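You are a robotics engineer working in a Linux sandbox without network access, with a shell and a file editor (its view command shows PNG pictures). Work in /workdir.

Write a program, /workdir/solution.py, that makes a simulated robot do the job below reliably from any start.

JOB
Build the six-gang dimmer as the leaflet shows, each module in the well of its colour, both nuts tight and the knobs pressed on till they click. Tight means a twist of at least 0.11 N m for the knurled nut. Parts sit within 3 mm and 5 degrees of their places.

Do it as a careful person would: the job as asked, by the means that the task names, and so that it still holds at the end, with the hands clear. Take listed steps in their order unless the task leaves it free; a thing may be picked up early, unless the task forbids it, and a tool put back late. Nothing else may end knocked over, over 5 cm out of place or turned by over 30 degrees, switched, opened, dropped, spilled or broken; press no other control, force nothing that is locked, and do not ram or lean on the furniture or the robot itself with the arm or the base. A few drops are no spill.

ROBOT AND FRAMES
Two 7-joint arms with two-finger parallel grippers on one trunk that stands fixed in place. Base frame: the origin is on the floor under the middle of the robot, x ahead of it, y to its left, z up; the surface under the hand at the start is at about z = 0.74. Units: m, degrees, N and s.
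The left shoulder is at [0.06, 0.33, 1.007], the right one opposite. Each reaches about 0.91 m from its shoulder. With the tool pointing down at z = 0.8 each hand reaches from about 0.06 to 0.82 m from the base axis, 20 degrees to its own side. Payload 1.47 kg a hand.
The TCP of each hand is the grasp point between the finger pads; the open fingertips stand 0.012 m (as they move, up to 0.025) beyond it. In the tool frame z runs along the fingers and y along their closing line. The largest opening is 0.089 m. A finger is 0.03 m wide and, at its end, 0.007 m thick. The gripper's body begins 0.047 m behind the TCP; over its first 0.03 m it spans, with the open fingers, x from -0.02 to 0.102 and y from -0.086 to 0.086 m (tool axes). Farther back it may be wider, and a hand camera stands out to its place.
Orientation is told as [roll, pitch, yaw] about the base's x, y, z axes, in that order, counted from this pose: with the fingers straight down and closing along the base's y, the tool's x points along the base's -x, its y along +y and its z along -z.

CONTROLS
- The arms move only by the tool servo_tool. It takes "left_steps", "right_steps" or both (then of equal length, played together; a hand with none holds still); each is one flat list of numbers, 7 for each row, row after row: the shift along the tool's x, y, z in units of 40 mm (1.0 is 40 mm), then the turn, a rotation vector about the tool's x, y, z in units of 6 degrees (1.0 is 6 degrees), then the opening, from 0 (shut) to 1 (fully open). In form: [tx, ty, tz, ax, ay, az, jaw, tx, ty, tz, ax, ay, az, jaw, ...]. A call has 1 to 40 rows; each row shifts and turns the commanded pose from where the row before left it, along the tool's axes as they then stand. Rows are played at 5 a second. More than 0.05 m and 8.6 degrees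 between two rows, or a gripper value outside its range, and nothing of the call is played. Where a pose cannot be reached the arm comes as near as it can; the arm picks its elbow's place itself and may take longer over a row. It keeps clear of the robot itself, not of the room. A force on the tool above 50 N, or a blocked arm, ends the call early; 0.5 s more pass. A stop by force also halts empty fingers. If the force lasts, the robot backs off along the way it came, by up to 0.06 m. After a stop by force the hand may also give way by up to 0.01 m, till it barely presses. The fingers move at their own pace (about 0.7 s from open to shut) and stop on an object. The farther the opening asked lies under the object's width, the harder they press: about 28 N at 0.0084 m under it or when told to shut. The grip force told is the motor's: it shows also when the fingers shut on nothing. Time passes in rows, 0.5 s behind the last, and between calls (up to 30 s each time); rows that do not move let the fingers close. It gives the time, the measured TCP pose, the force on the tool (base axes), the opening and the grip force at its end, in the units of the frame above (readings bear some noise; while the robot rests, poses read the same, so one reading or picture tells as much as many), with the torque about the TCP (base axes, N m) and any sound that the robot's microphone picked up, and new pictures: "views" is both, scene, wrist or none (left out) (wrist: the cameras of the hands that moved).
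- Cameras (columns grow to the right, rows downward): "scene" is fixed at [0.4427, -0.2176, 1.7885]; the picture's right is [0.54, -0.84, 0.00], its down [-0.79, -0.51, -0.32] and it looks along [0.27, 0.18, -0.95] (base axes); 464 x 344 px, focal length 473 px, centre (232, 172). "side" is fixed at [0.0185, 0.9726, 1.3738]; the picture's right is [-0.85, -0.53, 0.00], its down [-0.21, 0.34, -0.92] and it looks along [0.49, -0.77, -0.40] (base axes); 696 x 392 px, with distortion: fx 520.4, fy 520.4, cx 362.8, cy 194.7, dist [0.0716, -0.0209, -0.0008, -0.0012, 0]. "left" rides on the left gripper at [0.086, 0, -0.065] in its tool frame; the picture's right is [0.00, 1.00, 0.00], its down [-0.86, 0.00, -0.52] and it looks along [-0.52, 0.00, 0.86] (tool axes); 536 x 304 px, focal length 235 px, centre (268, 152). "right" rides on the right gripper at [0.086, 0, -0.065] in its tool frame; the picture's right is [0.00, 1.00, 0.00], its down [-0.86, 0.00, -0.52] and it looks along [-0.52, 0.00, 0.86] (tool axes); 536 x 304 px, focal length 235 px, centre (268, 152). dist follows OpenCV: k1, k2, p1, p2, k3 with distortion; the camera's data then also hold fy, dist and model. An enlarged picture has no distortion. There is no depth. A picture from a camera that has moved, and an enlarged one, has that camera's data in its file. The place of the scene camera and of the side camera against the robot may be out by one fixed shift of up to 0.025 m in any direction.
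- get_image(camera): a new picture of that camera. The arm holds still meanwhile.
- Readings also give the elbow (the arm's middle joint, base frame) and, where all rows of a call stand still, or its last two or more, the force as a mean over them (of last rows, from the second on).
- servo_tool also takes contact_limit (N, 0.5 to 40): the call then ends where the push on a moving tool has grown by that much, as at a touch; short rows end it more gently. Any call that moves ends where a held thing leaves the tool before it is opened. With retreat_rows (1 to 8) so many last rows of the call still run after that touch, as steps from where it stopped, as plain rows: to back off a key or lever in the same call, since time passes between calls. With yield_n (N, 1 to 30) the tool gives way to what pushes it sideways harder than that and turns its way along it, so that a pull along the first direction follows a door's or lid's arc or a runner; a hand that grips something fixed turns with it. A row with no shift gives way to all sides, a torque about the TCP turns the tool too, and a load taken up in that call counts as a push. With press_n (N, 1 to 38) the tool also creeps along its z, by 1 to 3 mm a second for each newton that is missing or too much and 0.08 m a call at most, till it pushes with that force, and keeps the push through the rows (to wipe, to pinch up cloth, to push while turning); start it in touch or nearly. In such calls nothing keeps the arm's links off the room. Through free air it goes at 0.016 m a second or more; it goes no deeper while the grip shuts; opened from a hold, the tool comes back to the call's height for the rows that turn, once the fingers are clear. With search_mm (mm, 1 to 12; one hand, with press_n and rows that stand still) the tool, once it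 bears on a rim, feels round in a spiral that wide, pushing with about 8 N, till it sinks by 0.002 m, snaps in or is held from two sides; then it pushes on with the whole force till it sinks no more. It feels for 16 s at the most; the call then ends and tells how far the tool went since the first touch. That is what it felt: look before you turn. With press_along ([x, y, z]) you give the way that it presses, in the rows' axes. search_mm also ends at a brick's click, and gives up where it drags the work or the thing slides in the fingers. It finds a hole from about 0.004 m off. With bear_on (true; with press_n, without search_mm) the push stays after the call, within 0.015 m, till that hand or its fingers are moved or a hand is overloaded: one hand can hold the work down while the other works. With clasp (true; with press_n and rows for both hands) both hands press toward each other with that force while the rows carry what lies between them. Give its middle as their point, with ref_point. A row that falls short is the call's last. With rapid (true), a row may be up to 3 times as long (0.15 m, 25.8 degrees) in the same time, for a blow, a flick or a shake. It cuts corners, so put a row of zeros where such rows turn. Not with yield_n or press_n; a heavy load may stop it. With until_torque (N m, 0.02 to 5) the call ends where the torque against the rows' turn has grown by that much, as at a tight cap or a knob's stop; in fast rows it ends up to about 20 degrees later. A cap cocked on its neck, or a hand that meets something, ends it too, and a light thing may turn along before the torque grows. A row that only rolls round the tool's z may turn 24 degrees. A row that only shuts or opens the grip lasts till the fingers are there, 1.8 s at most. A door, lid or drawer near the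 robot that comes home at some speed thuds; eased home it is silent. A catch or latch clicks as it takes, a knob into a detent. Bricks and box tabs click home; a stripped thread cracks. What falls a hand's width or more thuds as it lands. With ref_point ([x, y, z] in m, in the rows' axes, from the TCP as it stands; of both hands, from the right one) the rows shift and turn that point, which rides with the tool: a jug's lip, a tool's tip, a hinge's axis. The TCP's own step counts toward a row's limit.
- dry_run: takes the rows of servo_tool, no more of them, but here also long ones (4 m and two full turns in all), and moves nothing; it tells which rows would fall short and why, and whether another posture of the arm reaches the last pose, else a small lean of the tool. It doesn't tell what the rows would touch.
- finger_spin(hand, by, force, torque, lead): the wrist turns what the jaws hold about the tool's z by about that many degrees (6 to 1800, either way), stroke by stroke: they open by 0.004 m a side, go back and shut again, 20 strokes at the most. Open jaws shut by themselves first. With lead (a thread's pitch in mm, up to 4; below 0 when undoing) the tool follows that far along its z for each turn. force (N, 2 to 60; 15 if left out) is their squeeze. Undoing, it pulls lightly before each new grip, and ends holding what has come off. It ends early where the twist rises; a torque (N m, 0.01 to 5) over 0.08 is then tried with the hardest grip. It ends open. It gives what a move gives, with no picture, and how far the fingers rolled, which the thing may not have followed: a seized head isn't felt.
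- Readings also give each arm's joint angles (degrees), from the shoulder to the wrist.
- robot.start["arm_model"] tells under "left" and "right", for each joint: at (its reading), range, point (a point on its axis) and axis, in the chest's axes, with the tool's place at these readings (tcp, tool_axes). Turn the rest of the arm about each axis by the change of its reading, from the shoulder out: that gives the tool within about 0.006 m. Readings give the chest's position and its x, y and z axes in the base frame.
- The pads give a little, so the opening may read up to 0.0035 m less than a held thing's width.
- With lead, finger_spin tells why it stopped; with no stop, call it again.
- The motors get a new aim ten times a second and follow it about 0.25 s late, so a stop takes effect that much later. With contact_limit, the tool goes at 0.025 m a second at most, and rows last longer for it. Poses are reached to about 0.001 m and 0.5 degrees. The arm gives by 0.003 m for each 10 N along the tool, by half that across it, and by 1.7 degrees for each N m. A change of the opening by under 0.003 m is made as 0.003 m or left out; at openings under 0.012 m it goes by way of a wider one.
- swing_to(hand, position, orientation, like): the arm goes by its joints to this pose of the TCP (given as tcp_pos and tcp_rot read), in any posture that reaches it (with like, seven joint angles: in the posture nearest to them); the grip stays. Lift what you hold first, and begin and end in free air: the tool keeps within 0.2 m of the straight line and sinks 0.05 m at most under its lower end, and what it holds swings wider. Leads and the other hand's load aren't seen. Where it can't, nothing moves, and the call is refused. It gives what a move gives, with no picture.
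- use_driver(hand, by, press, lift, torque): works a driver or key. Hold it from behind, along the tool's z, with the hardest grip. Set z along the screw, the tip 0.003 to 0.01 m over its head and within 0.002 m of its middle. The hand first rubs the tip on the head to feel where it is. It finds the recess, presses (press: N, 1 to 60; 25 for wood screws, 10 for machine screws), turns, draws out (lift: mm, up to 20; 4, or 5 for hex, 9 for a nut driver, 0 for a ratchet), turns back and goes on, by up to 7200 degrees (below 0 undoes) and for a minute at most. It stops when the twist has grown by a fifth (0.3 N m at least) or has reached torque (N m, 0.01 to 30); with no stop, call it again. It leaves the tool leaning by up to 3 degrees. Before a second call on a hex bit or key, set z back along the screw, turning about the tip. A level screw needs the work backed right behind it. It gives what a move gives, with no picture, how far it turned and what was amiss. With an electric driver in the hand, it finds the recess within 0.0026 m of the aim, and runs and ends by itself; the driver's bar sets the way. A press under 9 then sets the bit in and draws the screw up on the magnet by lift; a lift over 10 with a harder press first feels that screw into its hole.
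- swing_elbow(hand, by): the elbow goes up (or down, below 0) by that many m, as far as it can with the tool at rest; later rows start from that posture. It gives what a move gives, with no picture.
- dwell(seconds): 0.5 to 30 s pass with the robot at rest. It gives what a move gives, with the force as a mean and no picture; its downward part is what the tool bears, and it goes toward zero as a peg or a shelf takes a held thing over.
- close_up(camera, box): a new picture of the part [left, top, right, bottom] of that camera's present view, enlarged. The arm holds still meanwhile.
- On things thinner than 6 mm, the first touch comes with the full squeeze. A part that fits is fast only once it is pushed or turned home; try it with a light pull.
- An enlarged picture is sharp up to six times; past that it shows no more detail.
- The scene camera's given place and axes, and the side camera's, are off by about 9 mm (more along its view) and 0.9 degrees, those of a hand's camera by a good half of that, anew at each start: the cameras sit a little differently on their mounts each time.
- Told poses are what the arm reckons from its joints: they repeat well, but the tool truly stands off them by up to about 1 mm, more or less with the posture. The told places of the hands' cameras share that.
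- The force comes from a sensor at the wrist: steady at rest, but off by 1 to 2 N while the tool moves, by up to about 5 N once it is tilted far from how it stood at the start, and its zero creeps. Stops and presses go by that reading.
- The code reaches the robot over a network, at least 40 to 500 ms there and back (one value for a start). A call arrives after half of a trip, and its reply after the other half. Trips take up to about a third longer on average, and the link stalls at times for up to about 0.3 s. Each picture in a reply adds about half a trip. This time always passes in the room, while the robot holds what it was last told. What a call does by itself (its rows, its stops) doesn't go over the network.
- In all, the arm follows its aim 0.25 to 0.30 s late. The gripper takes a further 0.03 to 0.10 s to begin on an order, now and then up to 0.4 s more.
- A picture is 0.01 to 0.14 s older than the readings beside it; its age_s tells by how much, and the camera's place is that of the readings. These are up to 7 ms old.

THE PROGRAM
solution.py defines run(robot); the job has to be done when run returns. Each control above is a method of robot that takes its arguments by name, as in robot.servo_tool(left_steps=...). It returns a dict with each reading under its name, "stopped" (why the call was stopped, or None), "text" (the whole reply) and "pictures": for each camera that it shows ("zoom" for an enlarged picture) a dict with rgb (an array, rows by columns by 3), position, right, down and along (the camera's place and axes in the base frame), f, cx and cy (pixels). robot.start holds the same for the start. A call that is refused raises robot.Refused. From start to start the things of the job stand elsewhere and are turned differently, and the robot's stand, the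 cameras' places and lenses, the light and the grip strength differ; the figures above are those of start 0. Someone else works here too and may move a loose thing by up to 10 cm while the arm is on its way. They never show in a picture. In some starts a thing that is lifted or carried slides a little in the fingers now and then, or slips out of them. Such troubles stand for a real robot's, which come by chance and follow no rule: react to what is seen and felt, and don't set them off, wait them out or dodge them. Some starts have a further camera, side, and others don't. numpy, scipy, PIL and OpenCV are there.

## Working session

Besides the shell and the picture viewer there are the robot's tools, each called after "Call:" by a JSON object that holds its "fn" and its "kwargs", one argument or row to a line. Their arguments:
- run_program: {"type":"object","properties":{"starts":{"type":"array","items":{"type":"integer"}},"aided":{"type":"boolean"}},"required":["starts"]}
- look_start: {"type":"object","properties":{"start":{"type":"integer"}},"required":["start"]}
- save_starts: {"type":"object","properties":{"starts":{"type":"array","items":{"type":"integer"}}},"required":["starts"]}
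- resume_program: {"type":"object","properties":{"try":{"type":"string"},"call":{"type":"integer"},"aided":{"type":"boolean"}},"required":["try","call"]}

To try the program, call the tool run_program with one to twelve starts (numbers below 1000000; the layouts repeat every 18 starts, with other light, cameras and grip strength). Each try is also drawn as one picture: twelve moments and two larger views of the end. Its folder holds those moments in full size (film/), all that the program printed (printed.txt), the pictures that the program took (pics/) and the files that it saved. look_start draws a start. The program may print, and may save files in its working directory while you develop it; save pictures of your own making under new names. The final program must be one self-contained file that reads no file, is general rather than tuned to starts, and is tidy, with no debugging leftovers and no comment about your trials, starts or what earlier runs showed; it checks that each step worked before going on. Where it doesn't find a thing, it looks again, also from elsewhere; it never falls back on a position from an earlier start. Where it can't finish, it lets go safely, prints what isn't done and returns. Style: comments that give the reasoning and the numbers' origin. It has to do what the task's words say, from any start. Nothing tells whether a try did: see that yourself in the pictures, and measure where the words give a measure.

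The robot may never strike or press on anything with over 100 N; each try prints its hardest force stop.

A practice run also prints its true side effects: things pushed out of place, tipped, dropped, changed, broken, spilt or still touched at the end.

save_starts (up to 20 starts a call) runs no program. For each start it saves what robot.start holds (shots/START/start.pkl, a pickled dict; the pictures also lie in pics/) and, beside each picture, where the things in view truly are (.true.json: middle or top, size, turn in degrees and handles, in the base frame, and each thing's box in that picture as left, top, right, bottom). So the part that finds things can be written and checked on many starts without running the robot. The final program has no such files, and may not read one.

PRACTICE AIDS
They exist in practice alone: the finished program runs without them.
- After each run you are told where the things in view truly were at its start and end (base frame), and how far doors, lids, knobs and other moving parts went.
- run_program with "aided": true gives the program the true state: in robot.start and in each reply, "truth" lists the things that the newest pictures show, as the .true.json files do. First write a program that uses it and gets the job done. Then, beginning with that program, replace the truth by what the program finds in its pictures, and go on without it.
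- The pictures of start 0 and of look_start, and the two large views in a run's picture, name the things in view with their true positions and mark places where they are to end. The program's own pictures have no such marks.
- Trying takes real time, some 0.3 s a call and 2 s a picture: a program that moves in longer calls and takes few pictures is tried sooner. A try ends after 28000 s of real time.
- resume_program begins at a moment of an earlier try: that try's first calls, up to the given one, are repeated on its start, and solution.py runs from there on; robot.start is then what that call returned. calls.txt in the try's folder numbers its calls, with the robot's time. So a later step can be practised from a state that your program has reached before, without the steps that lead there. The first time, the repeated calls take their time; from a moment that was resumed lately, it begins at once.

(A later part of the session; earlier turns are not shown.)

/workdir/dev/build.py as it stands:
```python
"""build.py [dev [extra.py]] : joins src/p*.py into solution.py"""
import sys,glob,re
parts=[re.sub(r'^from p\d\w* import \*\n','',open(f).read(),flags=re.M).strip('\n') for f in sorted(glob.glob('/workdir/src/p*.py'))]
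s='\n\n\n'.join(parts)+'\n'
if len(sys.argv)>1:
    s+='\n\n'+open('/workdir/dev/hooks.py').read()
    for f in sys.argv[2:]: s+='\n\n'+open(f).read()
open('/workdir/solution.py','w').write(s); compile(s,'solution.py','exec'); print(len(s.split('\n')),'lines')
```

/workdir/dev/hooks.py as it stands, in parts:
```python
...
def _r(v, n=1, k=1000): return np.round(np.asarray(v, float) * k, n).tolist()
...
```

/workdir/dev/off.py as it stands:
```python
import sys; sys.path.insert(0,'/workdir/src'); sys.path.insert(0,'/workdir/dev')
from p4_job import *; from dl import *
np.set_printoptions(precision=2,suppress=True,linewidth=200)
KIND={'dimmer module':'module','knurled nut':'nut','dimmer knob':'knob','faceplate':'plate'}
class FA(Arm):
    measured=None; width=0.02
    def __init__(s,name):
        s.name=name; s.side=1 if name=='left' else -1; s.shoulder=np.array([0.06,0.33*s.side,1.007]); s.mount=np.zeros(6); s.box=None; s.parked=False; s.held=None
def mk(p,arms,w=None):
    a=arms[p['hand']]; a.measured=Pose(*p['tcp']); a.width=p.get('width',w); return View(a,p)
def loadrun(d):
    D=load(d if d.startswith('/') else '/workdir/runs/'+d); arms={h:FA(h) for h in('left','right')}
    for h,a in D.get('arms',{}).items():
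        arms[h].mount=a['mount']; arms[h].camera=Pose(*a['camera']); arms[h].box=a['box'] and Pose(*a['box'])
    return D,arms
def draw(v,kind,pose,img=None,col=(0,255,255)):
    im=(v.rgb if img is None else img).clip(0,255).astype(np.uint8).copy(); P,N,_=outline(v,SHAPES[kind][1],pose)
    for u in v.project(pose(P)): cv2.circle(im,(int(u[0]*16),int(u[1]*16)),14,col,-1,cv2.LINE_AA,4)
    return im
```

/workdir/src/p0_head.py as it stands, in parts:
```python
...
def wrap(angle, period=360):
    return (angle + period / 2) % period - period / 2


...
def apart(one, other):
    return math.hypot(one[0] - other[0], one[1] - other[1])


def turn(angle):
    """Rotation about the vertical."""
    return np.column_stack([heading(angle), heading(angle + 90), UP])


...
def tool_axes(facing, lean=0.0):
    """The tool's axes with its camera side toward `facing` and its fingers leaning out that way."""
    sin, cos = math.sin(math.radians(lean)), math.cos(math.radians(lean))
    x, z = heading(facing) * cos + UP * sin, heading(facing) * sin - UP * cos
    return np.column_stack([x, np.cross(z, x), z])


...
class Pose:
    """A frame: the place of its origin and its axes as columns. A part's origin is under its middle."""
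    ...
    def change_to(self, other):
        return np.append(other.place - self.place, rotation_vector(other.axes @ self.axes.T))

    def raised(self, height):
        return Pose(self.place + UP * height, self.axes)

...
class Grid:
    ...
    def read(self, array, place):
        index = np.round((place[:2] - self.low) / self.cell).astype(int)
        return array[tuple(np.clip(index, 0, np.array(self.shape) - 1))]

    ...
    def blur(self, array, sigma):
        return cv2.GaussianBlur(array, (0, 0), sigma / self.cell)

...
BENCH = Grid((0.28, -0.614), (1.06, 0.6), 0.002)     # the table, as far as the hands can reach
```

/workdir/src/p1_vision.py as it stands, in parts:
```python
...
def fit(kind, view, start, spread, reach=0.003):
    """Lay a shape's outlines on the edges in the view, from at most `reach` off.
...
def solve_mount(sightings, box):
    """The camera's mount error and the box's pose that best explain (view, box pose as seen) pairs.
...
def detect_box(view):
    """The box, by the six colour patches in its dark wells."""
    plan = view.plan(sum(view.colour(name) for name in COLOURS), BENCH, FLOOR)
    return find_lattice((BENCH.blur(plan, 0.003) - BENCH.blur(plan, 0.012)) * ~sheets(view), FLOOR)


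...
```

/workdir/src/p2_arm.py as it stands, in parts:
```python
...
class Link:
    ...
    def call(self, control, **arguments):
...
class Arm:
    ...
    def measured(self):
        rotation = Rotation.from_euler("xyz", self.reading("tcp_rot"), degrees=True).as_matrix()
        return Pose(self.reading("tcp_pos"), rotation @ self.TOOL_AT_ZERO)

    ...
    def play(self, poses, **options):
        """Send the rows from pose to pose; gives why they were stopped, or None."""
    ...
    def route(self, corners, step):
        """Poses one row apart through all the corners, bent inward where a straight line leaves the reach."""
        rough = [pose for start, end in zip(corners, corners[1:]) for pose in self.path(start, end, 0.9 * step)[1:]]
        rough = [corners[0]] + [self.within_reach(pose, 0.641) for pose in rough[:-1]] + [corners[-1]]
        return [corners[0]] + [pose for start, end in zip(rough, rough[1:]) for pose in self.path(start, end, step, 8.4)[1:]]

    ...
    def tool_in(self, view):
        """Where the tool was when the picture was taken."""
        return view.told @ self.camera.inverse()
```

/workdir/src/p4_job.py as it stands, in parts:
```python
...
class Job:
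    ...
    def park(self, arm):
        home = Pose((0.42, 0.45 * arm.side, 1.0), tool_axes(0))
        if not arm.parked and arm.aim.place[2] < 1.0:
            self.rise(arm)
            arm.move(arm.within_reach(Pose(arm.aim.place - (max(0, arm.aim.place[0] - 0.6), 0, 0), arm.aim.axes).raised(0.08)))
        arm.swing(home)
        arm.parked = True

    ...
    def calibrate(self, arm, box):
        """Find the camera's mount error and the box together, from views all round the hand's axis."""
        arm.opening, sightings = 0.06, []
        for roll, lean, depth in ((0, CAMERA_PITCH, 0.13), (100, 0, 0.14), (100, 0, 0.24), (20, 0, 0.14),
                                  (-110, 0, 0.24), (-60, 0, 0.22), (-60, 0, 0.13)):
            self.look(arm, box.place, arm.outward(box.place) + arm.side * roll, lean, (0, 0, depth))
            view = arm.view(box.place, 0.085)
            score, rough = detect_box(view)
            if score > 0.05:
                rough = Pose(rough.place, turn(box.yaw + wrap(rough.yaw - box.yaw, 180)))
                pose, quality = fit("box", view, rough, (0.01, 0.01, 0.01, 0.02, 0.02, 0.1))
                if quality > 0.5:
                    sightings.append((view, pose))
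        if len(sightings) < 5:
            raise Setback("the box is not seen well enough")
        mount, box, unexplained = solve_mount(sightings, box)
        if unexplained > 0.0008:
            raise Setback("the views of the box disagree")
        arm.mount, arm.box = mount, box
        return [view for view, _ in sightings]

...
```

View /tmp/m.png

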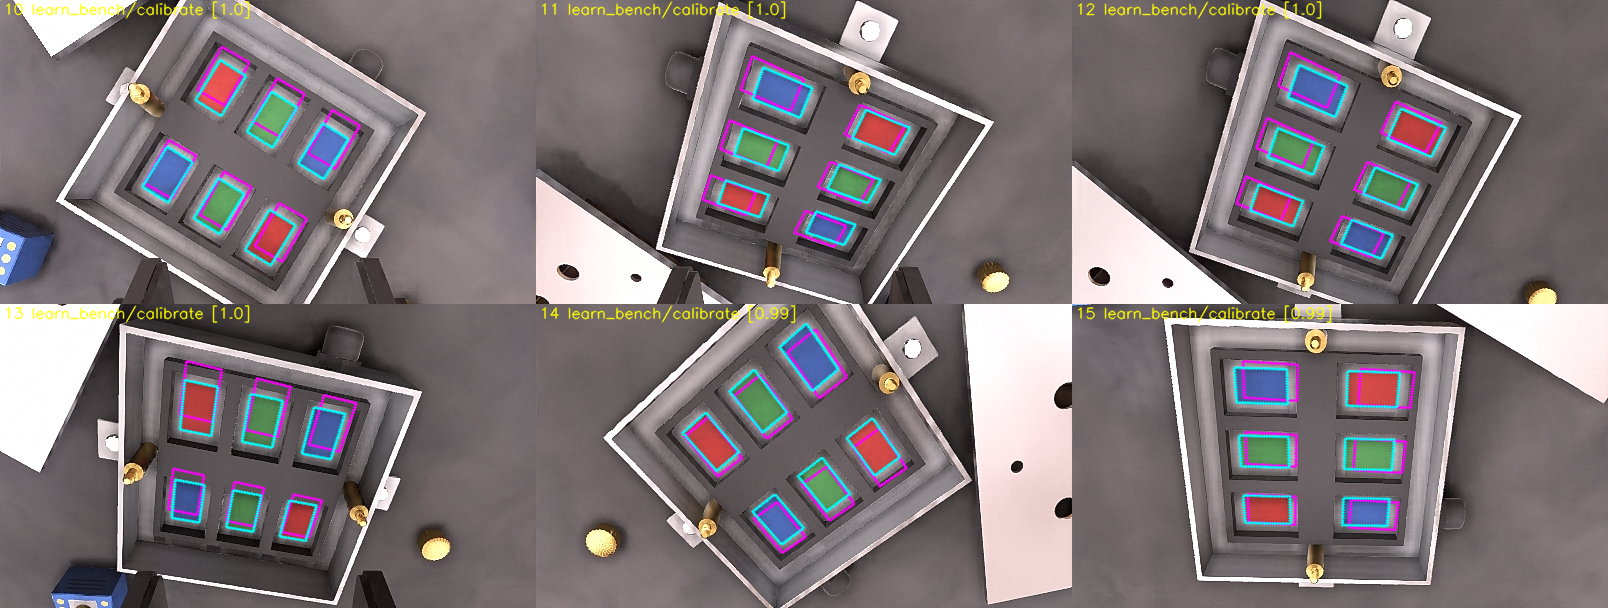

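```bash
cd /workdir && python - <<'E'
p='src/p1_vision.py'; s=open(p).read()
s=s.replace("(BENCH.blur(plan, 0.003) - BENCH.blur(plan, 0.012))","(BENCH.blur(plan, 0.006) - BENCH.blur(plan, 0.014))")
open(p,'w').write(s)
p='src/p4_job.py'; s=open(p).read()
s=s.replace('''(0.01, 0.01, 0.01, 0.02, 0.02, 0.1))
                if quality > 0.5:''','''(0.01, 0.01, 0.01, 0.02, 0.02, 0.1), 0.008)
                if quality > 0.75:''')
open(p,'w').write(s)
E
cd dev && cat > t6.py <<'E'
from off import *
def recal(run,verbose=False):
    D,arms=loadrun(run); box=None
    for a in arms.values(): a.mount=np.zeros(6)
    S=[mk(p,arms) for p in D['pics'] if p['tag'].endswith('survey')][:8]; bx=[detect_box(v) for v in S]; box=max(bx,key=lambda f:f[0])[1]
    if verbose: print(run,'box',np.array([a for a,b in bx]),np.array([apart(b.place,box.place) for a,b in bx]))
    for h,a in arms.items():
        sg=[]; o=[]
        for p in [p for p in D['pics'] if p['tag'].endswith('calibrate') and p['hand']==h][:7]:
            v=mk(p,arms); sc,r=detect_box(v); r=Pose(r.place,turn(box.yaw+wrap(r.yaw-box.yaw,180))); po,q=fit('box',v,r,(0.01,0.01,0.01,0.02,0.02,0.1),0.008); o.append((sc,q))
            if q>0.75: sg.append((v,po))
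        m,b,e=solve_mount(sg,box); a.mount,a.box=m,b
        if verbose: print(' ',h,np.array(o).T.ravel(),m[:3]*1000,np.degrees(m[3:]),b.place*1000,round(b.yaw,2),round(e*1000,2))
        if verbose: print('     ',[((p.place-b.place)*1000).round(1).tolist() for p,q in [fit('box',v,b,[.01,.01,.01,0,0,.1]) for v,_ in sg]])
    return D,arms,S
if __name__=='__main__':
    for s in(0,3,16,13): recal(f'020_start{s}',True)
E
python t6.py
```

```text
020_start0 box [0.15 0.02 0.01 0.01 0.12 0.02 0.01 0.  ] [0.   0.24 0.28 0.49 0.01 0.   0.36 0.1 ]
  left [0.16 0.16 0.16 0.16 0.16 0.16 0.16 0.99 0.99 0.99 1.   0.99 0.98 0.96] [-0.78 -3.3   5.45] [-0.17 -0.49 -0.02] [609.85  19.8  743.93] 89.89 0.14
      [[0.0, 0.1, -0.2], [0.2, 0.0, -0.3], [-0.0, -0.2, -0.0], [-0.1, 0.1, 0.1], [-0.1, -0.2, -0.2], [-0.1, 0.1, 0.0], [0.1, -0.1, 0.4]]
  right [0.13 0.13 0.13 0.13 0.13 0.13 0.13 1.   1.   1.   1.   0.99 0.99 1.  ] [  3.15   0.89 -10.88] [ 0.21  0.44 -0.11] [609.77  18.87 743.44] 90.06 0.34
      [[-0.7, 1.0, -0.4], [-0.1, 0.1, -0.0], [0.1, -0.1, -0.4], [0.1, -0.1, 0.2], [-0.0, -0.2, -0.2], [0.2, -0.2, -0.0], [0.2, 0.2, -0.2]]
020_start3 box [0.12 0.01 0.12 0.13 0.15 0.14 0.01 0.01] [0.01 0.01 0.01 0.01 0.   0.01 0.52 0.64]
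  left [0.13 0.13 0.13 0.14 0.13 0.13 0.14 1.   1.   0.99 0.99 0.99 0.98 0.99] [-0.16 -4.99 -7.74] [ 0.16 -0.05 -0.26] [610.8   69.68 744.57] 89.9 0.12
      [[0.0, -0.1, 0.3], [-0.1, 0.0, 0.1], [-0.0, 0.1, -0.5], [-0.2, -0.1, -0.0], [0.1, 0.1, 0.3], [-0.0, -0.1, 0.0], [0.1, -0.1, -0.2]]
  right [0.15 0.15 0.15 0.15 0.15 0.15 0.15 1.   1.   1.   1.   1.   1.   1.  ] [-2.4  -4.17 -0.75] [-0.33  0.03 -0.02] [610.85  69.85 743.93] 90.6 0.09
      [[0.0, -0.1, -0.1], [0.1, 0.0, 0.2], [-0.1, 0.0, -0.3], [-0.0, 0.1, 0.1], [-0.0, 0.0, -0.1], [-0.1, -0.2, -0.3], [0.1, 0.2, 0.2]]
020_start16 box [0.16 0.16 0.   0.   0.14 0.01 0.13 0.13] [0.   0.   0.35 0.23 0.01 0.01 0.01 0.01]
  left [0.17 0.17 0.17 0.16 0.17 0.17 0.17 1.   0.99 1.   1.   1.   1.   0.99] [-0.69 -4.16 -2.08] [ 0.69 -0.12 -0.16] [610.76 -79.4  744.35] 90.1 0.17
      [[-0.1, -0.3, 0.1], [-0.2, 0.1, -0.6], [0.1, -0.1, 0.0], [-0.2, 0.1, -0.3], [0.2, 0.1, -0.2], [0.1, -0.1, -0.3], [0.0, 0.1, 0.3]]
  right [0.15 0.15 0.15 0.15 0.15 0.15 0.15 1.   0.99 0.99 0.99 0.99 0.99 0.99] [1.51 0.99 2.58] [ 0.09 -0.55 -0.32] [609.36 -79.44 743.54] 90.14 0.12
      [[-0.0, -0.0, -0.2], [0.2, -0.2, 0.4], [-0.1, 0.2, -0.1], [0.1, -0.1, -0.2], [-0.0, -0.0, -0.3], [0.0, 0.1, -0.1], [-0.1, -0.2, -0.1]]
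020_start13 box [0.15 0.02 0.15 0.15 0.15 0.15 0.03 0.01] [0.   0.01 0.   0.   0.01 0.01 0.75 0.26]
  left [0.16 0.16 0.16 0.16 0.16 0.16 0.16 0.99 0.99 0.97 0.98 0.98 0.99 1.  ] [ 4.74  0.64 -4.07] [ 0.15 -0.53 -0.27] [609.89 120.27 745.31] 89.67 0.32
      [[-0.2, -0.7, 0.1], [-0.1, -0.1, 0.1], [0.0, -0.1, -0.3], [0.7, 0.2, 0.9], [-0.1, -0.0, -1.1], [0.0, 0.6, -0.1], [0.1, 0.2, -0.1]]
  right [0.16 0.16 0.16 0.16 0.16 0.16 0.16 1.   1.   1.   1.   1.   1.   1.  ] [-3.88  0.1  -4.18] [ 0.05  0.23 -0.03] [610.79 121.09 743.31] 89.57 0.42
      [[0.1, -0.3, -0.0], [-0.2, -0.0, -0.4], [0.6, -0.4, 1.4], [-0.4, -0.1, -0.8], [0.6, 0.7, 0.9], [-0.3, 0.1, -0.4], [-0.4, -0.3, -1.4]]
```

```bash
cd /workdir/dev && cat > t7.py <<'E'
from off import *
for s in (0,13,16):
    D,arms=loadrun(f'020_start{s}'); o=[]
    for p in D['pics'][10:24]:
        v=mk(p,arms); d=Pose(*p['tcp']).change_to(v.arm.tool_in(v)); o.append((d[:3]*1000).round(1).tolist()+[round(float(np.degrees(np.linalg.norm(d[3:]))),2),p.get('age_s')])
    print(s,o)
print({k:v for k,v in p.items() if k not in('rgb','png','truth','fits')})
E
python t7.py; grep "look/travel" ../runs/020_start13/log.txt | head -16 | cut -c1-200; sed -n 20,26p ../runs/020_start13/calls.txt | cut -c1-200
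```

```text
0 [[-0.0, -0.2, -0.1, 0.04, 0.048], [1.3, 0.1, 0.2, 0.05, 0.031], [1.0, 0.1, 0.3, 0.05, 0.042], [-0.1, 0.8, 0.5, 0.07, 0.026], [0.7, -0.6, -0.1, 0.14, 0.04], [0.6, -0.5, -0.2, 0.08, 0.052], [-0.0, -0.6, -0.7, 0.07, 0.04], [-0.8, -0.6, -0.8, 0.1, 0.024], [0.4, -0.2, -0.1, 0.04, 0.042], [0.3, -0.7, 1.8, 0.19, 0.024], [0.0, 0.2, 0.2, 0.08, 0.054], [0.3, -0.3, 0.4, 0.05, 0.038], [0.2, 0.0, 0.4, 0.1, 0.027], [0.5, -0.1, 0.2, 0.09, 0.034]]
13 [[0.2, -0.4, -0.2, 0.07, 0.096], [0.2, 1.1, 0.0, 0.03, 0.11], [0.5, 0.7, 1.6, 0.13, 0.102], [0.2, 0.4, -0.5, 0.06, 0.099], [1.1, 0.9, 0.7, 0.08, 0.095], [0.3, 0.5, -0.5, 0.04, 0.09], [1.1, 0.3, -1.0, 0.11, 0.092], [0.1, -0.2, 0.2, 0.06, 0.11], [0.3, 0.5, 0.1, 0.11, 0.12], [0.4, 0.1, -0.1, 0.06, 0.105], [0.2, -0.0, 0.2, 0.06, 0.116], [-0.7, 0.5, -1.1, 0.02, 0.113], [-0.5, 0.7, -0.2, 0.05, 0.101], [-0.4, 0.6, -0.8, 0.06, 0.113]]
16 [[-1.0, 1.0, -0.0, 0.04, 0.022], [-0.7, 0.3, 0.3, 0.08, 0.038], [-1.2, 0.5, -0.0, 0.05, 0.035], [-0.5, 0.2, -0.3, 0.08, 0.032], [-0.5, 1.0, -0.0, 0.06, 0.02], [-0.2, 0.8, 0.2, 0.06, 0.041], [-0.1, 0.4, -0.2, 0.08, 0.039], [-0.3, 0.4, -0.3, 0.03, 0.03], [0.0, 0.6, -0.5, 0.08, 0.025], [-0.1, 0.3, 0.9, 0.08, 0.023], [-0.2, 0.2, -0.1, 0.06, 0.03], [-0.2, 0.6, 0.1, 0.08, 0.028], [-0.3, 0.2, 0.1, 0.04, 0.045], [-0.3, 0.3, 0.1, 0.07, 0.036]]
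{'position': array([ 0.59, -0.17,  0.94]), 'right': array([-0.99,  0.13,  0.  ]), 'down': array([0.11, 0.85, 0.52]), 'along': array([ 0.06,  0.52, -0.85]), 'f': 378.5, 'cx': 268.8, 'cy': 202.7, 'age_s': 0.036, 'tag': 'learn_bench/calibrate', 'hand': 'left', 'tcp': (array([ 0.61, -0.08,  0.88]), array([[-0.13, -0.99, -0.  ],
       [-0.99,  0.13,  0.  ],
       [-0.  ,  0.  , -1.  ]])), 'width': 0.0597, 'held': None, 'time': 83.1}
  40.2 look/travel #19 r servo 14  [558.4, 78.0, 856.1] [0.0, 30.9, -140.7] F [0.5, 0.0, 0.4] w 59.5 [-118, -29, 159, 113, 36, 11, -27] 
  44.0 look/travel #21 r servo 14  [596.9, 108.8, 883.9] [0.1, 0.0, 119.2] F [-0.6, -0.2, 0.2] w 59.5 [-121, -62, 131, 48, 42, 83, 86] 
  45.5 look/travel #23 r servo 3  [575.1, 89.7, 983.9] [0.0, 0.1, 119.2] F [0.0, -0.1, -0.3] w 59.5 [-119, -52, 130, 49, 37, 91, 86] 
  48.7 look/travel #25 r servo 11  [596.5, 109.3, 885.0] [0.0, 0.2, -160.7] F [0.0, 0.1, 0.4] w 59.5 [-124, -58, 142, 50, 32, 80, 8] 
  53.2 look/travel #27 r servo 17  [574.4, 90.4, 984.5] [0.3, 0.1, -30.7] F [-0.3, 0.0, -0.1] w 59.5 [-126, -46, 150, 51, 21, 87, -119] 
  55.6 look/travel #29 r servo 7  [580.5, 94.8, 964.6] [-0.1, 0.1, -80.8] F [0.0, 0.0, 0.1] w 59.5 [-123, -51, 141, 50, 30, 87, -71] 
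  57.3 look/travel #31 r servo 3  [597.9, 110.5, 873.9] [-0.2, 0.1, -80.6] F [-0.2, 0.4, 0.1] w 59.5 [-124, -60, 142, 49, 33, 80, -72] 
  64.9 look/travel #35 l servo 9  [547.2, 143.6, 855.5] [-0.2, 30.7, 158.8] F [0.4, 0.1, -0.3] w 59.8 [9, 9, 9, 142, -17, -1, 14] 
  68.7 look/travel #37 l servo 14  [609.7, 119.3, 884.1] [0.2, 0.2, -100.8] F [0.0, -0.4, -0.4] w 59.8 [29, 27, -9, 95, 5, 58, 97] 
  70.4 look/travel #39 l servo 3  [610.2, 120.9, 983.5] [0.1, -0.3, -100.9] F [0.5, -0.5, -0.3] w 59.8 [28, 23, -10, 84, 4, 73, 97] 
  73.5 look/travel #41 l servo 10  [609.7, 120.5, 883.4] [0.0, 0.1, 178.9] F [0.3, -0.7, -0.2] w 59.8 [19, 27, 2, 95, -1, 58, 21] 
  77.9 look/travel #43 l servo 17  [610.2, 120.0, 984.2] [0.1, 0.0, 49.0] F [0.4, -0.3, -0.2] w 59.8 [3, 24, 23, 84, -10, 74, -104] 
  80.4 look/travel #45 l servo 7  [610.7, 120.4, 964.1] [-0.1, 0.2, 99.2] F [0.1, -0.4, -0.5] w 59.8 [8, 24, 16, 87, -6, 70, -56] 
  82.0 look/travel #47 l servo 3  [609.9, 119.7, 875.1] [0.1, 0.0, 99.0] F [0.3, -0.3, 0.4] w 59.8 [10, 28, 12, 95, -7, 58, -56] 
 114.6 look/travel #68 r servo 16  [578.1, 89.9, 855.8] [-0.1, 31.0, -141.1] F [0.4, -0.3, -0.1] w 59.5 [8, 35, 31, 106, -48, 17, 34] 
 118.6 look/travel #70 r servo 14  [598.7, 106.4, 883.7] [0.1, 0.0, 119.1] F [-0.2, -0.1, -0.3] w 59.5 [31, 54, 17, 51, -14, 77, 105] 
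20 40.2 s servo_tool
21 40.3 s close_up
22 44.0 s servo_tool
23 44.0 s close_up
24 45.5 s servo_tool
25 45.6 s close_up
26 48.7 s servo_tool
```

```bash
cd /workdir && cat > dev/x1.py <<'E'
def main(job):
    for a in job.arms: job.park(a)
    a = job.arms[1]; R = job.link.robot
    for k, (p, f) in enumerate((((0.66, 0.0, 0.86), 90), ((0.6, -0.3, 0.9), 0), ((0.66, 0.0, 0.86), -60), ((0.66, 0.0, 0.96), -60), ((0.6, -0.2, 0.86), 60), ((0.66, 0.0, 0.86), 90))):
        T = Pose(p, tool_axes(f)); a.play(a.route([a.aim, T], 0.045)); a.aim = T; t0 = job.link.readings['time_s']; o = [(0, _r(a.measured.place - T.place))]
        for i in range(7):
            if k % 2: job.link.call('dwell', seconds=0.5)
            else: job.link.call('get_image', camera='right')
            o.append((round(job.link.readings['time_s'] - t0, 1), _r(a.measured.place - T.place)))
        print(k, ' '.join('%s%s' % (t, str(v).replace(' ', '')) for t, v in o))
    o = []
    for i in range(8):
        T = a.aim.raised(-0.002); a.play([a.aim, T]); a.aim = T; o.append(_r(a.measured.place - T.place))
    print(o)
E
python dev/build.py dev dev/x1.py
```

```text
1301 lines
```

Call:
{"fn": "run_program", "kwargs": {
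  "starts": [13]
}}

```text
start 13: the program ran to its end; ended at 57 s after 58 calls; force stops 0; side effects: none; picture: runs/021_start13/film.png
truly, at the start (base frame, m): dimmer module middle [0.68, -0.184, 0.762], turned 147.0 degrees; dimmer module middle [0.573, -0.082, 0.762], turned -152.0 degrees; dimmer module middle [0.819, -0.196, 0.762], turned -123.0 degrees; dimmer module middle [0.61, -0.305, 0.762], turned -116.0 degrees; dimmer module middle [0.738, 0.087, 0.762], turned -25.0 degrees; dimmer module middle [0.435, 0.065, 0.762], turned 165.0 degrees; faceplate middle [0.502, 0.341, 0.775], turned -115.0 degrees; knurled nut middle [0.69, 0.0, 0.747], turned -40.0 degrees; knurled nut middle [0.638, -0.006, 0.747], turned 82.0 degrees; dimmer knob middle [0.719, 0.2, 0.748], turned -59.0 degrees; dimmer knob middle [0.469, -0.105, 0.748], turned -14.0 degrees; dimmer knob middle [0.727, -0.054, 0.748], turned 22.0 degrees; dimmer knob middle [0.516, 0.174, 0.748], turned -14.0 degrees; dimmer knob middle [0.703, 0.357, 0.748], turned -53.0 degrees; dimmer knob middle [0.789, 0.438, 0.748], turned -8.0 degrees; plate rest middle [0.502, 0.341, 0.758], turned -115.0 degrees
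truly, at the end (base frame, m): dimmer module middle [0.68, -0.184, 0.762], turned 147.0 degrees; dimmer module middle [0.573, -0.082, 0.762], turned -152.0 degrees; dimmer module middle [0.819, -0.196, 0.762], turned -123.0 degrees; dimmer module middle [0.61, -0.305, 0.762], turned -116.0 degrees; dimmer module middle [0.738, 0.087, 0.762], turned -25.0 degrees; dimmer module middle [0.435, 0.065, 0.762], turned 165.0 degrees; faceplate middle [0.502, 0.341, 0.775], turned -115.0 degrees; knurled nut middle [0.69, 0.0, 0.747], turned -40.0 degrees; knurled nut middle [0.638, -0.006, 0.747], turned 82.0 degrees; dimmer knob middle [0.719, 0.2, 0.748], turned -59.0 degrees; dimmer knob middle [0.469, -0.105, 0.748], turned -14.0 degrees; dimmer knob middle [0.727, -0.054, 0.748], turned 22.0 degrees; dimmer knob middle [0.516, 0.174, 0.748], turned -14.0 degrees; dimmer knob middle [0.703, 0.357, 0.748], turned -53.0 degrees; dimmer knob middle [0.789, 0.438, 0.748], turned -8.0 degrees; plate rest middle [0.502, 0.341, 0.758], turned -115.0 degrees
0 0[0.4,-0.9,0.6] 0.0[0.4,-0.9,0.6] 0.0[0.4,-0.9,0.6] 0.0[0.4,-0.9,0.6] 0.0[0.4,-0.9,0.6] 0.0[0.4,-0.9,0.6] 0.0[0.4,-0.9,0.6] 0.0[0.4,-0.9,0.6]
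1 0[-0.2,0.4,-0.4] 1.1[-0.1,0.0,-0.4] 2.1[-0.1,0.0,-0.3] 3.2[-0.1,0.0,-0.3] 4.3[-0.1,0.0,-0.3] 5.4[-0.1,0.0,-0.4] 6.4[-0.1,0.0,-0.3] 7.5[-0.1,0.0,-0.3]
2 0[-0.4,-0.4,0.1] 0.0[-0.4,-0.4,0.1] 0.0[-0.4,-0.4,0.1] 0.0[-0.4,-0.4,0.1] 0.0[-0.4,-0.4,0.1] 0.0[-0.4,-0.4,0.1] 0.0[-0.4,-0.4,0.1] 0.0[-0.4,-0.4,0.1]
3 0[-0.1,0.5,-2.2] 1.1[0.0,0.6,-1.7] 2.2[0.0,0.6,-1.8] 3.2[0.0,0.6,-1.8] 4.3[0.0,0.6,-1.8] 5.4[0.0,0.6,-1.8] 6.5[0.0,0.6,-1.8] 7.5[0.0,0.6,-1.8]
4 0[0.1,0.5,-0.9] 0.0[0.1,0.5,-0.9] 0.0[0.1,0.5,-0.9] 0.0[0.1,0.5,-0.9] 0.0[0.1,0.5,-0.9] 0.0[0.1,0.5,-0.9] 0.0[0.1,0.5,-0.9] 0.0[0.1,0.5,-0.9]
5 0[0.6,-0.6,-0.5] 1.1[0.5,-0.5,-0.6] 2.1[0.6,-0.6,-0.6] 3.2[0.5,-0.5,-0.6] 4.3[0.5,-0.5,-0.6] 5.4[0.6,-0.6,-0.6] 6.5[0.5,-0.5,-0.6] 7.5[0.6,-0.6,-0.6]
[[-0.5, -0.3, -0.9], [-0.2, -0.1, -0.9], [-0.2, -0.2, -1.1], [-0.1, -0.3, -1.3], [0.0, -0.0, -1.3], [-0.2, -0.1, -1.3], [0.1, -0.0, -0.7], [0.0, -0.1, -1.1]]
t=57 cpu=1 pics=2
```

```bash
cd /workdir/dev && cat > t7.py <<'E'
from off import *
import re
for s in (1,6,2):
    D,arms=loadrun(f'019_start{s}')
    for h in arms:
        A=[];B=[];C=[]
        for p in D['pics']:
            if p['hand']!=h or p['tag'] not in('box','dimmer module','dimmer knob','knurled nut'): continue
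            v=mk(p,arms,0.05); R=tool_axes(p['a'],p['t']); M=Pose(*p['tcp'])
            if p['tag']=='box':
                c=min((np.array(p['P'])-R@(np.array([0.086,0,-0.065])+d*np.array([-0.5162,0,0.8565])) for d in(.3,.2,.21)),key=lambda c:np.linalg.norm(c-M.place))
            else: c=np.array([*p['P'][:2],0.87])
            cam=np.array([0.086,0,-0.0648]); tc=v.told.place-R@cam
            if np.linalg.norm(M.place-c)<0.003: A.append(M.place-c); B.append(tc-c); C.append(tc-M.place)
        print(s,h,len(A),'meas-cmd',np.std(A,0)*1000,'cam-cmd',np.std(B,0)*1000,'cam-meas',np.std(C,0)*1000,'means',np.mean(A,0)*1000,np.mean(B,0)*1000)
E
python t7.py; cat ../runs/021_start13/pics/*right.json | head -c 1500; ls ../runs/021_start13/pics | head -30
```

```text
1 left 10 meas-cmd [0.37 0.47 0.59] cam-cmd [0.39 0.43 0.66] cam-meas [0.41 0.61 0.53] means [ 0.26  0.04 -0.26] [ 0.08 -0.3  -0.53]
1 right 12 meas-cmd [0.45 0.66 0.46] cam-cmd [0.57 0.7  0.5 ] cam-meas [0.46 0.61 0.59] means [ 0.47 -0.42 -0.71] [-0.14 -0.51 -1.07]
6 left 9 meas-cmd [0.41 0.76 0.34] cam-cmd [0.26 0.57 0.37] cam-meas [0.38 0.48 0.3 ] means [-0.04 -0.15 -0.33] [-0.33 -0.18 -0.3 ]
6 right 12 meas-cmd [0.47 0.56 0.64] cam-cmd [0.66 1.02 0.6 ] cam-meas [0.38 0.72 0.38] means [0.23 0.18 0.39] [-0.33  0.13 -0.38]
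2 left 9 meas-cmd [0.25 0.24 0.33] cam-cmd [0.63 0.29 0.31] cam-meas [0.63 0.46 0.37] means [-0.33 -0.13 -0.14] [-0.9  -0.27 -0.34]
2 right 12 meas-cmd [0.33 0.5  0.88] cam-cmd [0.36 0.49 0.72] cam-meas [0.37 0.47 0.67] means [ 0.11 -0.38  0.42] [-0.47 -0.52  0.03]
{"position": [0.3642, -0.1052, 1.1054], "right": [0.0008, 1.0, -0.0002], "down": [0.8559, -0.0006, 0.5171], "along": [0.5171, -0.0006, -0.8559], "f": 235.3, "cx": 268.0, "cy": 152.0, "age_s": 0.106}{"position": [0.6601, 0.0864, 0.924], "right": [1.0, 0.0014, -0.001], "down": [0.0018, -0.8545, 0.5194], "along": [-0.0001, -0.5194, -0.8545], "f": 235.3, "cx": 268.0, "cy": 152.0, "age_s": 0.094}{"position": [0.6595, 0.0867, 0.9229], "right": [1.0, 0.0017, -0.0028], "down": [0.0029, -0.8544, 0.5197], "along": [-0.0014, -0.5197, -0.8544], "f": 235.3, "cx": 268.0, "cy": 152.0, "age_s": 0.114}{"position": [0.6599, 0.0866, 0.9238], "right": [1.0, 0.0009, -0.0002], "down": [0.0009, -0.8547, 0.5191], "along": [0.0003, -0.5191, -0.8547], "f": 235.3, "cx": 268.0, "cy": 152.0, "age_s": 0.101}{"position": [0.66, 0.0864, 0.924], "right": [1.0, 0.0005, -0.0], "down": [0.0004, -0.8548, 0.519], "along": [0.0003, -0.519, -0.8548], "f": 235.3, "cx": 268.0, "cy": 152.0, "age_s": 0.097}{"position": [0.66, 0.0863, 0.9238], "right": [1.0, 0.0002, -0.0001], "down": [0.0002, -0.8548, 0.519], "along": [-0.0, -0.519, -0.8548], "f": 235.3, "cx": 268.0, "cy": 152.0, "age_s": 0.094}{"position": [0.66, 0.0863, 0.9238], "right": [1.0, 0.0001, -0.0], "down": [0.0001, -0.8548, 0.5189], "along": [-0.0, -0.5189, -0.8548], "f": 235.3, "cx": 268.0, "cy": 152.0, "age_s": 0.104}{"position": [0.66, 0.0863, 0.9238], "right": [1.0, -0.0, -0.0], "down": [0.0, -0.8549, 0.5189], "along": [-0.0, -0.5189, -0.8549], "f": 235.000_left.json
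000_left.png
000_right.json
000_right.png
000_scene.json
000_scene.png
000_side.json
000_side.png
005_right.json
005_right.png
006_right.json
006_right.png
007_right.json
007_right.png
008_right.json
008_right.png
009_right.json
009_right.png
010_right.json
010_right.png
011_right.json
011_right.png
024_right.json
024_right.png
025_right.json
025_right.png
026_right.json
026_right.png
027_right.json
027_right.png
```

```bash
cd /workdir/runs && grep -B7 -A4 "SETBACK stopped" 020_start16/log.txt | cut -c1-210; grep -B6 -A3 "SETBACK stopped" 020_start3/log.txt | cut -c1-210; grep "see_held FIT" 020_start{0,16}/log.txt | cut -c1-170
```

```text
 529.8 handle/insert #262 r servo 1  [583.6, -80.1, 842.8] [0.1, -0.2, -89.8] F [-0.2, -0.2, -0.3] w 38.0 [0, 32, 30, 99, -20, 54, -52] 
 531.6 handle/insert #263 r servo 13 {'contact_limit': 4.0} [584.0, -79.7, 828.2] [0.1, -0.2, -89.8] F [-0.1, -0.1, 0.5] w 38.0 [0, 34, 30, 99, -21, 53, -52] ["stopped in row 6 (right hand): the force on the to
 548.7 handle/insert #264 r servo 1 {'press_n': 8, 'search_mm': 3} [584.4, -83.4, 827.9] [0.4, 0.3, -90.4] F [1.5, 0.8, 6.2] w 38.0 [0, 33, 29, 100, -20, 51, -52] ['the right tool went since the first touch: [-
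 548.7 handle/insert SETBACK the module does not go in
 549.7 travel/rise #265 r servo 2  [582.6, -84.7, 839.7] [0.0, 0.1, -89.9] F [0.2, -0.6, -0.2] w 38.0 [0, 32, 30, 100, -19, 53, -53] 
 550.6 travel/rise #266 r servo 1  [584.2, -82.4, 844.6] [-0.1, 0.1, -89.9] F [-0.3, -0.2, -0.5] w 38.0 [0, 32, 30, 99, -19, 54, -53] 
 555.3 set_down/travel #267 r servo 24  [529.3, -434.9, 845.0] [0.0, 0.2, 107.8] F [-0.2, -0.2, 0.2] w 28.1 [-10, 12, -2, 124, 0, 44, 59] ['stopped in row 21 (right hand): the held thing left the tool; the comm
 555.3 set_down/travel SETBACK stopped in row 21 (right hand): the held thing left the tool; the commanded pose is now the measured one
 556.5 let_go/release #268 r servo 2  [529.4, -434.8, 845.0] [0.0, 0.2, 107.9] F [-0.2, -0.6, 0.1] w 34.7 [-10, 12, -2, 124, 0, 44, 59] 
 556.5 handle PARTS [('k', 464.0, 8.0), ('k', 744.0, 20.0), ('k', 762.0, -60.0), ('n', 748.0, 596.0), ('mg', 519.0, -499.0), ('mb', 680.0, -280.0), ('n', 616.0, -216.0), ('n', 630.0, -451.0), ('k', 718.0, -538.
 556.5 handle PLAN right module red [626.0, -276.8] lean 20 w 0.038 facing 72 cost 4.6 clear 2.5 [35.6, -30.0] 0
 560.9 look/travel #269 r servo 19  [607.9, -333.1, 846.3] [0.0, 19.8, -107.8] F [0.4, 0.2, 0.3] w 50.2 [-31, 23, 26, 113, 14, 43, -89] 
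 166.2 handle PLAN right module green [637.2, -200.1] lean 0 w 0.038 facing 8 cost 6.7 clear 16.8 [0.0, 30.0] 0
 168.0 take/travel #92 r servo 2  [637.2, -199.6, 846.7] [0.0, 0.0, -171.5] F [0.0, 0.1, 0.2] w 50.1 [7, 31, 6, 96, -4, 54, 7] 
 172.1 handle/take #93 r servo 17 {'contact_limit': 5} [637.2, -199.8, 779.5] [0.0, 0.0, -171.6] F [-0.3, 0.3, 0.5] w 50.1 [8, 37, 6, 98, -5, 46, 7] 
 173.6 handle/take #94 r servo 2  [637.4, -199.7, 779.9] [0.0, 0.0, -171.6] F [0.1, 0.1, 1.1] w 38.4 [8, 37, 6, 98, -5, 46, 7] 
 175.3 travel/rise #95 r servo 5  [636.7, -199.8, 846.2] [0.0, 0.0, -171.6] F [-0.1, 0.2, -0.2] w 38.4 [7, 30, 6, 96, -4, 54, 7] 
 177.0 insert/travel #96 r servo 12  [612.2, -83.4, 844.8] [0.0, -0.3, -131.6] F [-0.3, 0.2, -0.1] w 28.0 [12, 34, 15, 91, -10, 56, -18] ['stopped in row 6 (right hand): the held thing left the tool; the comman
 177.0 insert/travel SETBACK stopped in row 6 (right hand): the held thing left the tool; the commanded pose is now the measured one
 178.2 let_go/release #97 r servo 2  [612.6, -83.2, 845.3] [0.0, -0.2, -131.6] F [-0.3, 0.2, 0.1] w 34.7 [12, 34, 15, 91, -10, 56, -18] 
 178.2 handle PARTS [('mg', 637.0, -200.0), ('k', 516.0, -110.0), ('k', 550.0, -190.0), ('k', 570.0, 188.0), ('k', 654.0, 182.0), ('mb', 732.0, -235.0), ('mb', 784.0, 56.0), ('n', 742.0, 149.0), ('k', 744.0, -6
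 178.2 handle PLAN right module red [620.0, -420.0] lean 0 w 0.038 facing 304 cost 4.1 clear 127.9 [-35.6, 30.0] 0
020_start0/log.txt: 106.1 insert/see_held FIT 26 module q 0.87 [641.2, -16.5, 804.9] yaw -89.7 d [1.3, -1.5, 0.0] [0.0, 0.0, 0.0]
020_start0/log.txt: 142.4 insert/see_held FIT 30 module q 0.94 [579.0, 19.8, 808.2] yaw 90.4 d [-0.1, -0.8, 0.1] [0.0, 0.0, 0.0]
020_start0/log.txt: 170.4 insert/see_held FIT 34 module q 0.88 [641.3, 18.6, 806.2] yaw 89.9 d [-0.6, -0.8, 0.3] [0.0, 0.0, 0.0]
020_start0/log.txt: 195.7 insert/see_held FIT 38 module q 0.95 [581.3, 55.3, 805.7] yaw 89.9 d [1.2, -0.9, 0.3] [0.0, 0.0, 0.0]
020_start0/log.txt: 222.9 insert/see_held FIT 42 module q 0.95 [640.0, 54.1, 806.9] yaw 90.1 d [-0.7, -0.8, 0.3] [0.0, 0.0, 0.0]
020_start0/log.txt: 252.0 insert/see_held FIT 46 module q 0.94 [580.6, -18.3, 806.4] yaw 90.0 d [-0.8, -0.8, 0.2] [0.0, 0.0, 0.0]
020_start16/log.txt: 181.7 insert/see_held FIT 48 module q 0.95 [581.3, -41.6, 805.5] yaw 90.3 d [0.8, 1.3, 0.3] [0.0, 0.0, 0.0]
020_start16/log.txt: 232.7 insert/see_held FIT 51 module q 0.95 [581.0, -79.1, 806.2] yaw 90.6 d [0.1, 1.4, 0.2] [0.0, 0.0, 0.0]
020_start16/log.txt: 281.9 insert/see_held FIT 54 module q 0.48 [581.4, -40.0, 804.1] yaw 90.5 d [3.1, 0.9, -0.1] [0.0, 0.0, 0.0]
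020_start16/log.txt: 318.6 insert/see_held FIT 58 module q 0.95 [582.1, -78.5, 805.3] yaw 90.3 d [0.5, 1.4, 0.2] [0.0, 0.0, 0.0]
020_start16/log.txt: 373.0 insert/see_held FIT 61 module q 0.94 [642.2, -42.0, 805.5] yaw 90.3 d [1.3, 1.4, 0.1] [0.0, 0.0, 0.0]
020_start16/log.txt: 397.1 insert/see_held FIT 65 module q 0.97 [642.0, -44.1, 805.3] yaw 90.4 d [-0.5, 1.4, 0.1] [0.0, 0.0, 0.0]
020_start16/log.txt: 443.9 insert/see_held FIT 68 module q 0.95 [581.6, -42.3, 806.1] yaw 90.3 d [0.9, 1.4, 0.2] [0.0, 0.0, 0.0]
020_start16/log.txt: 491.5 insert/see_held FIT 71 module q 0.72 [581.4, -75.3, 805.1] yaw 90.5 d [3.3, 1.0, -0.3] [0.0, 0.0, 0.0]
020_start16/log.txt: 528.9 insert/see_held FIT 75 module q 0.95 [581.8, -78.0, 803.0] yaw 90.3 d [0.9, 1.3, 0.3] [0.0, 0.0, 0.0]
020_start16/log.txt: 595.9 insert/see_held FIT 80 module q 0.95 [641.1, -44.1, 806.0] yaw 90.3 d [-0.4, 1.3, 0.0] [0.0, 0.0, 0.0]
020_start16/log.txt: 640.8 insert/see_held FIT 83 module q 0.44 [641.3, -39.4, 805.2] yaw 90.2 d [4.2, 0.8, -0.0] [0.0, 0.0, 0.0]
```

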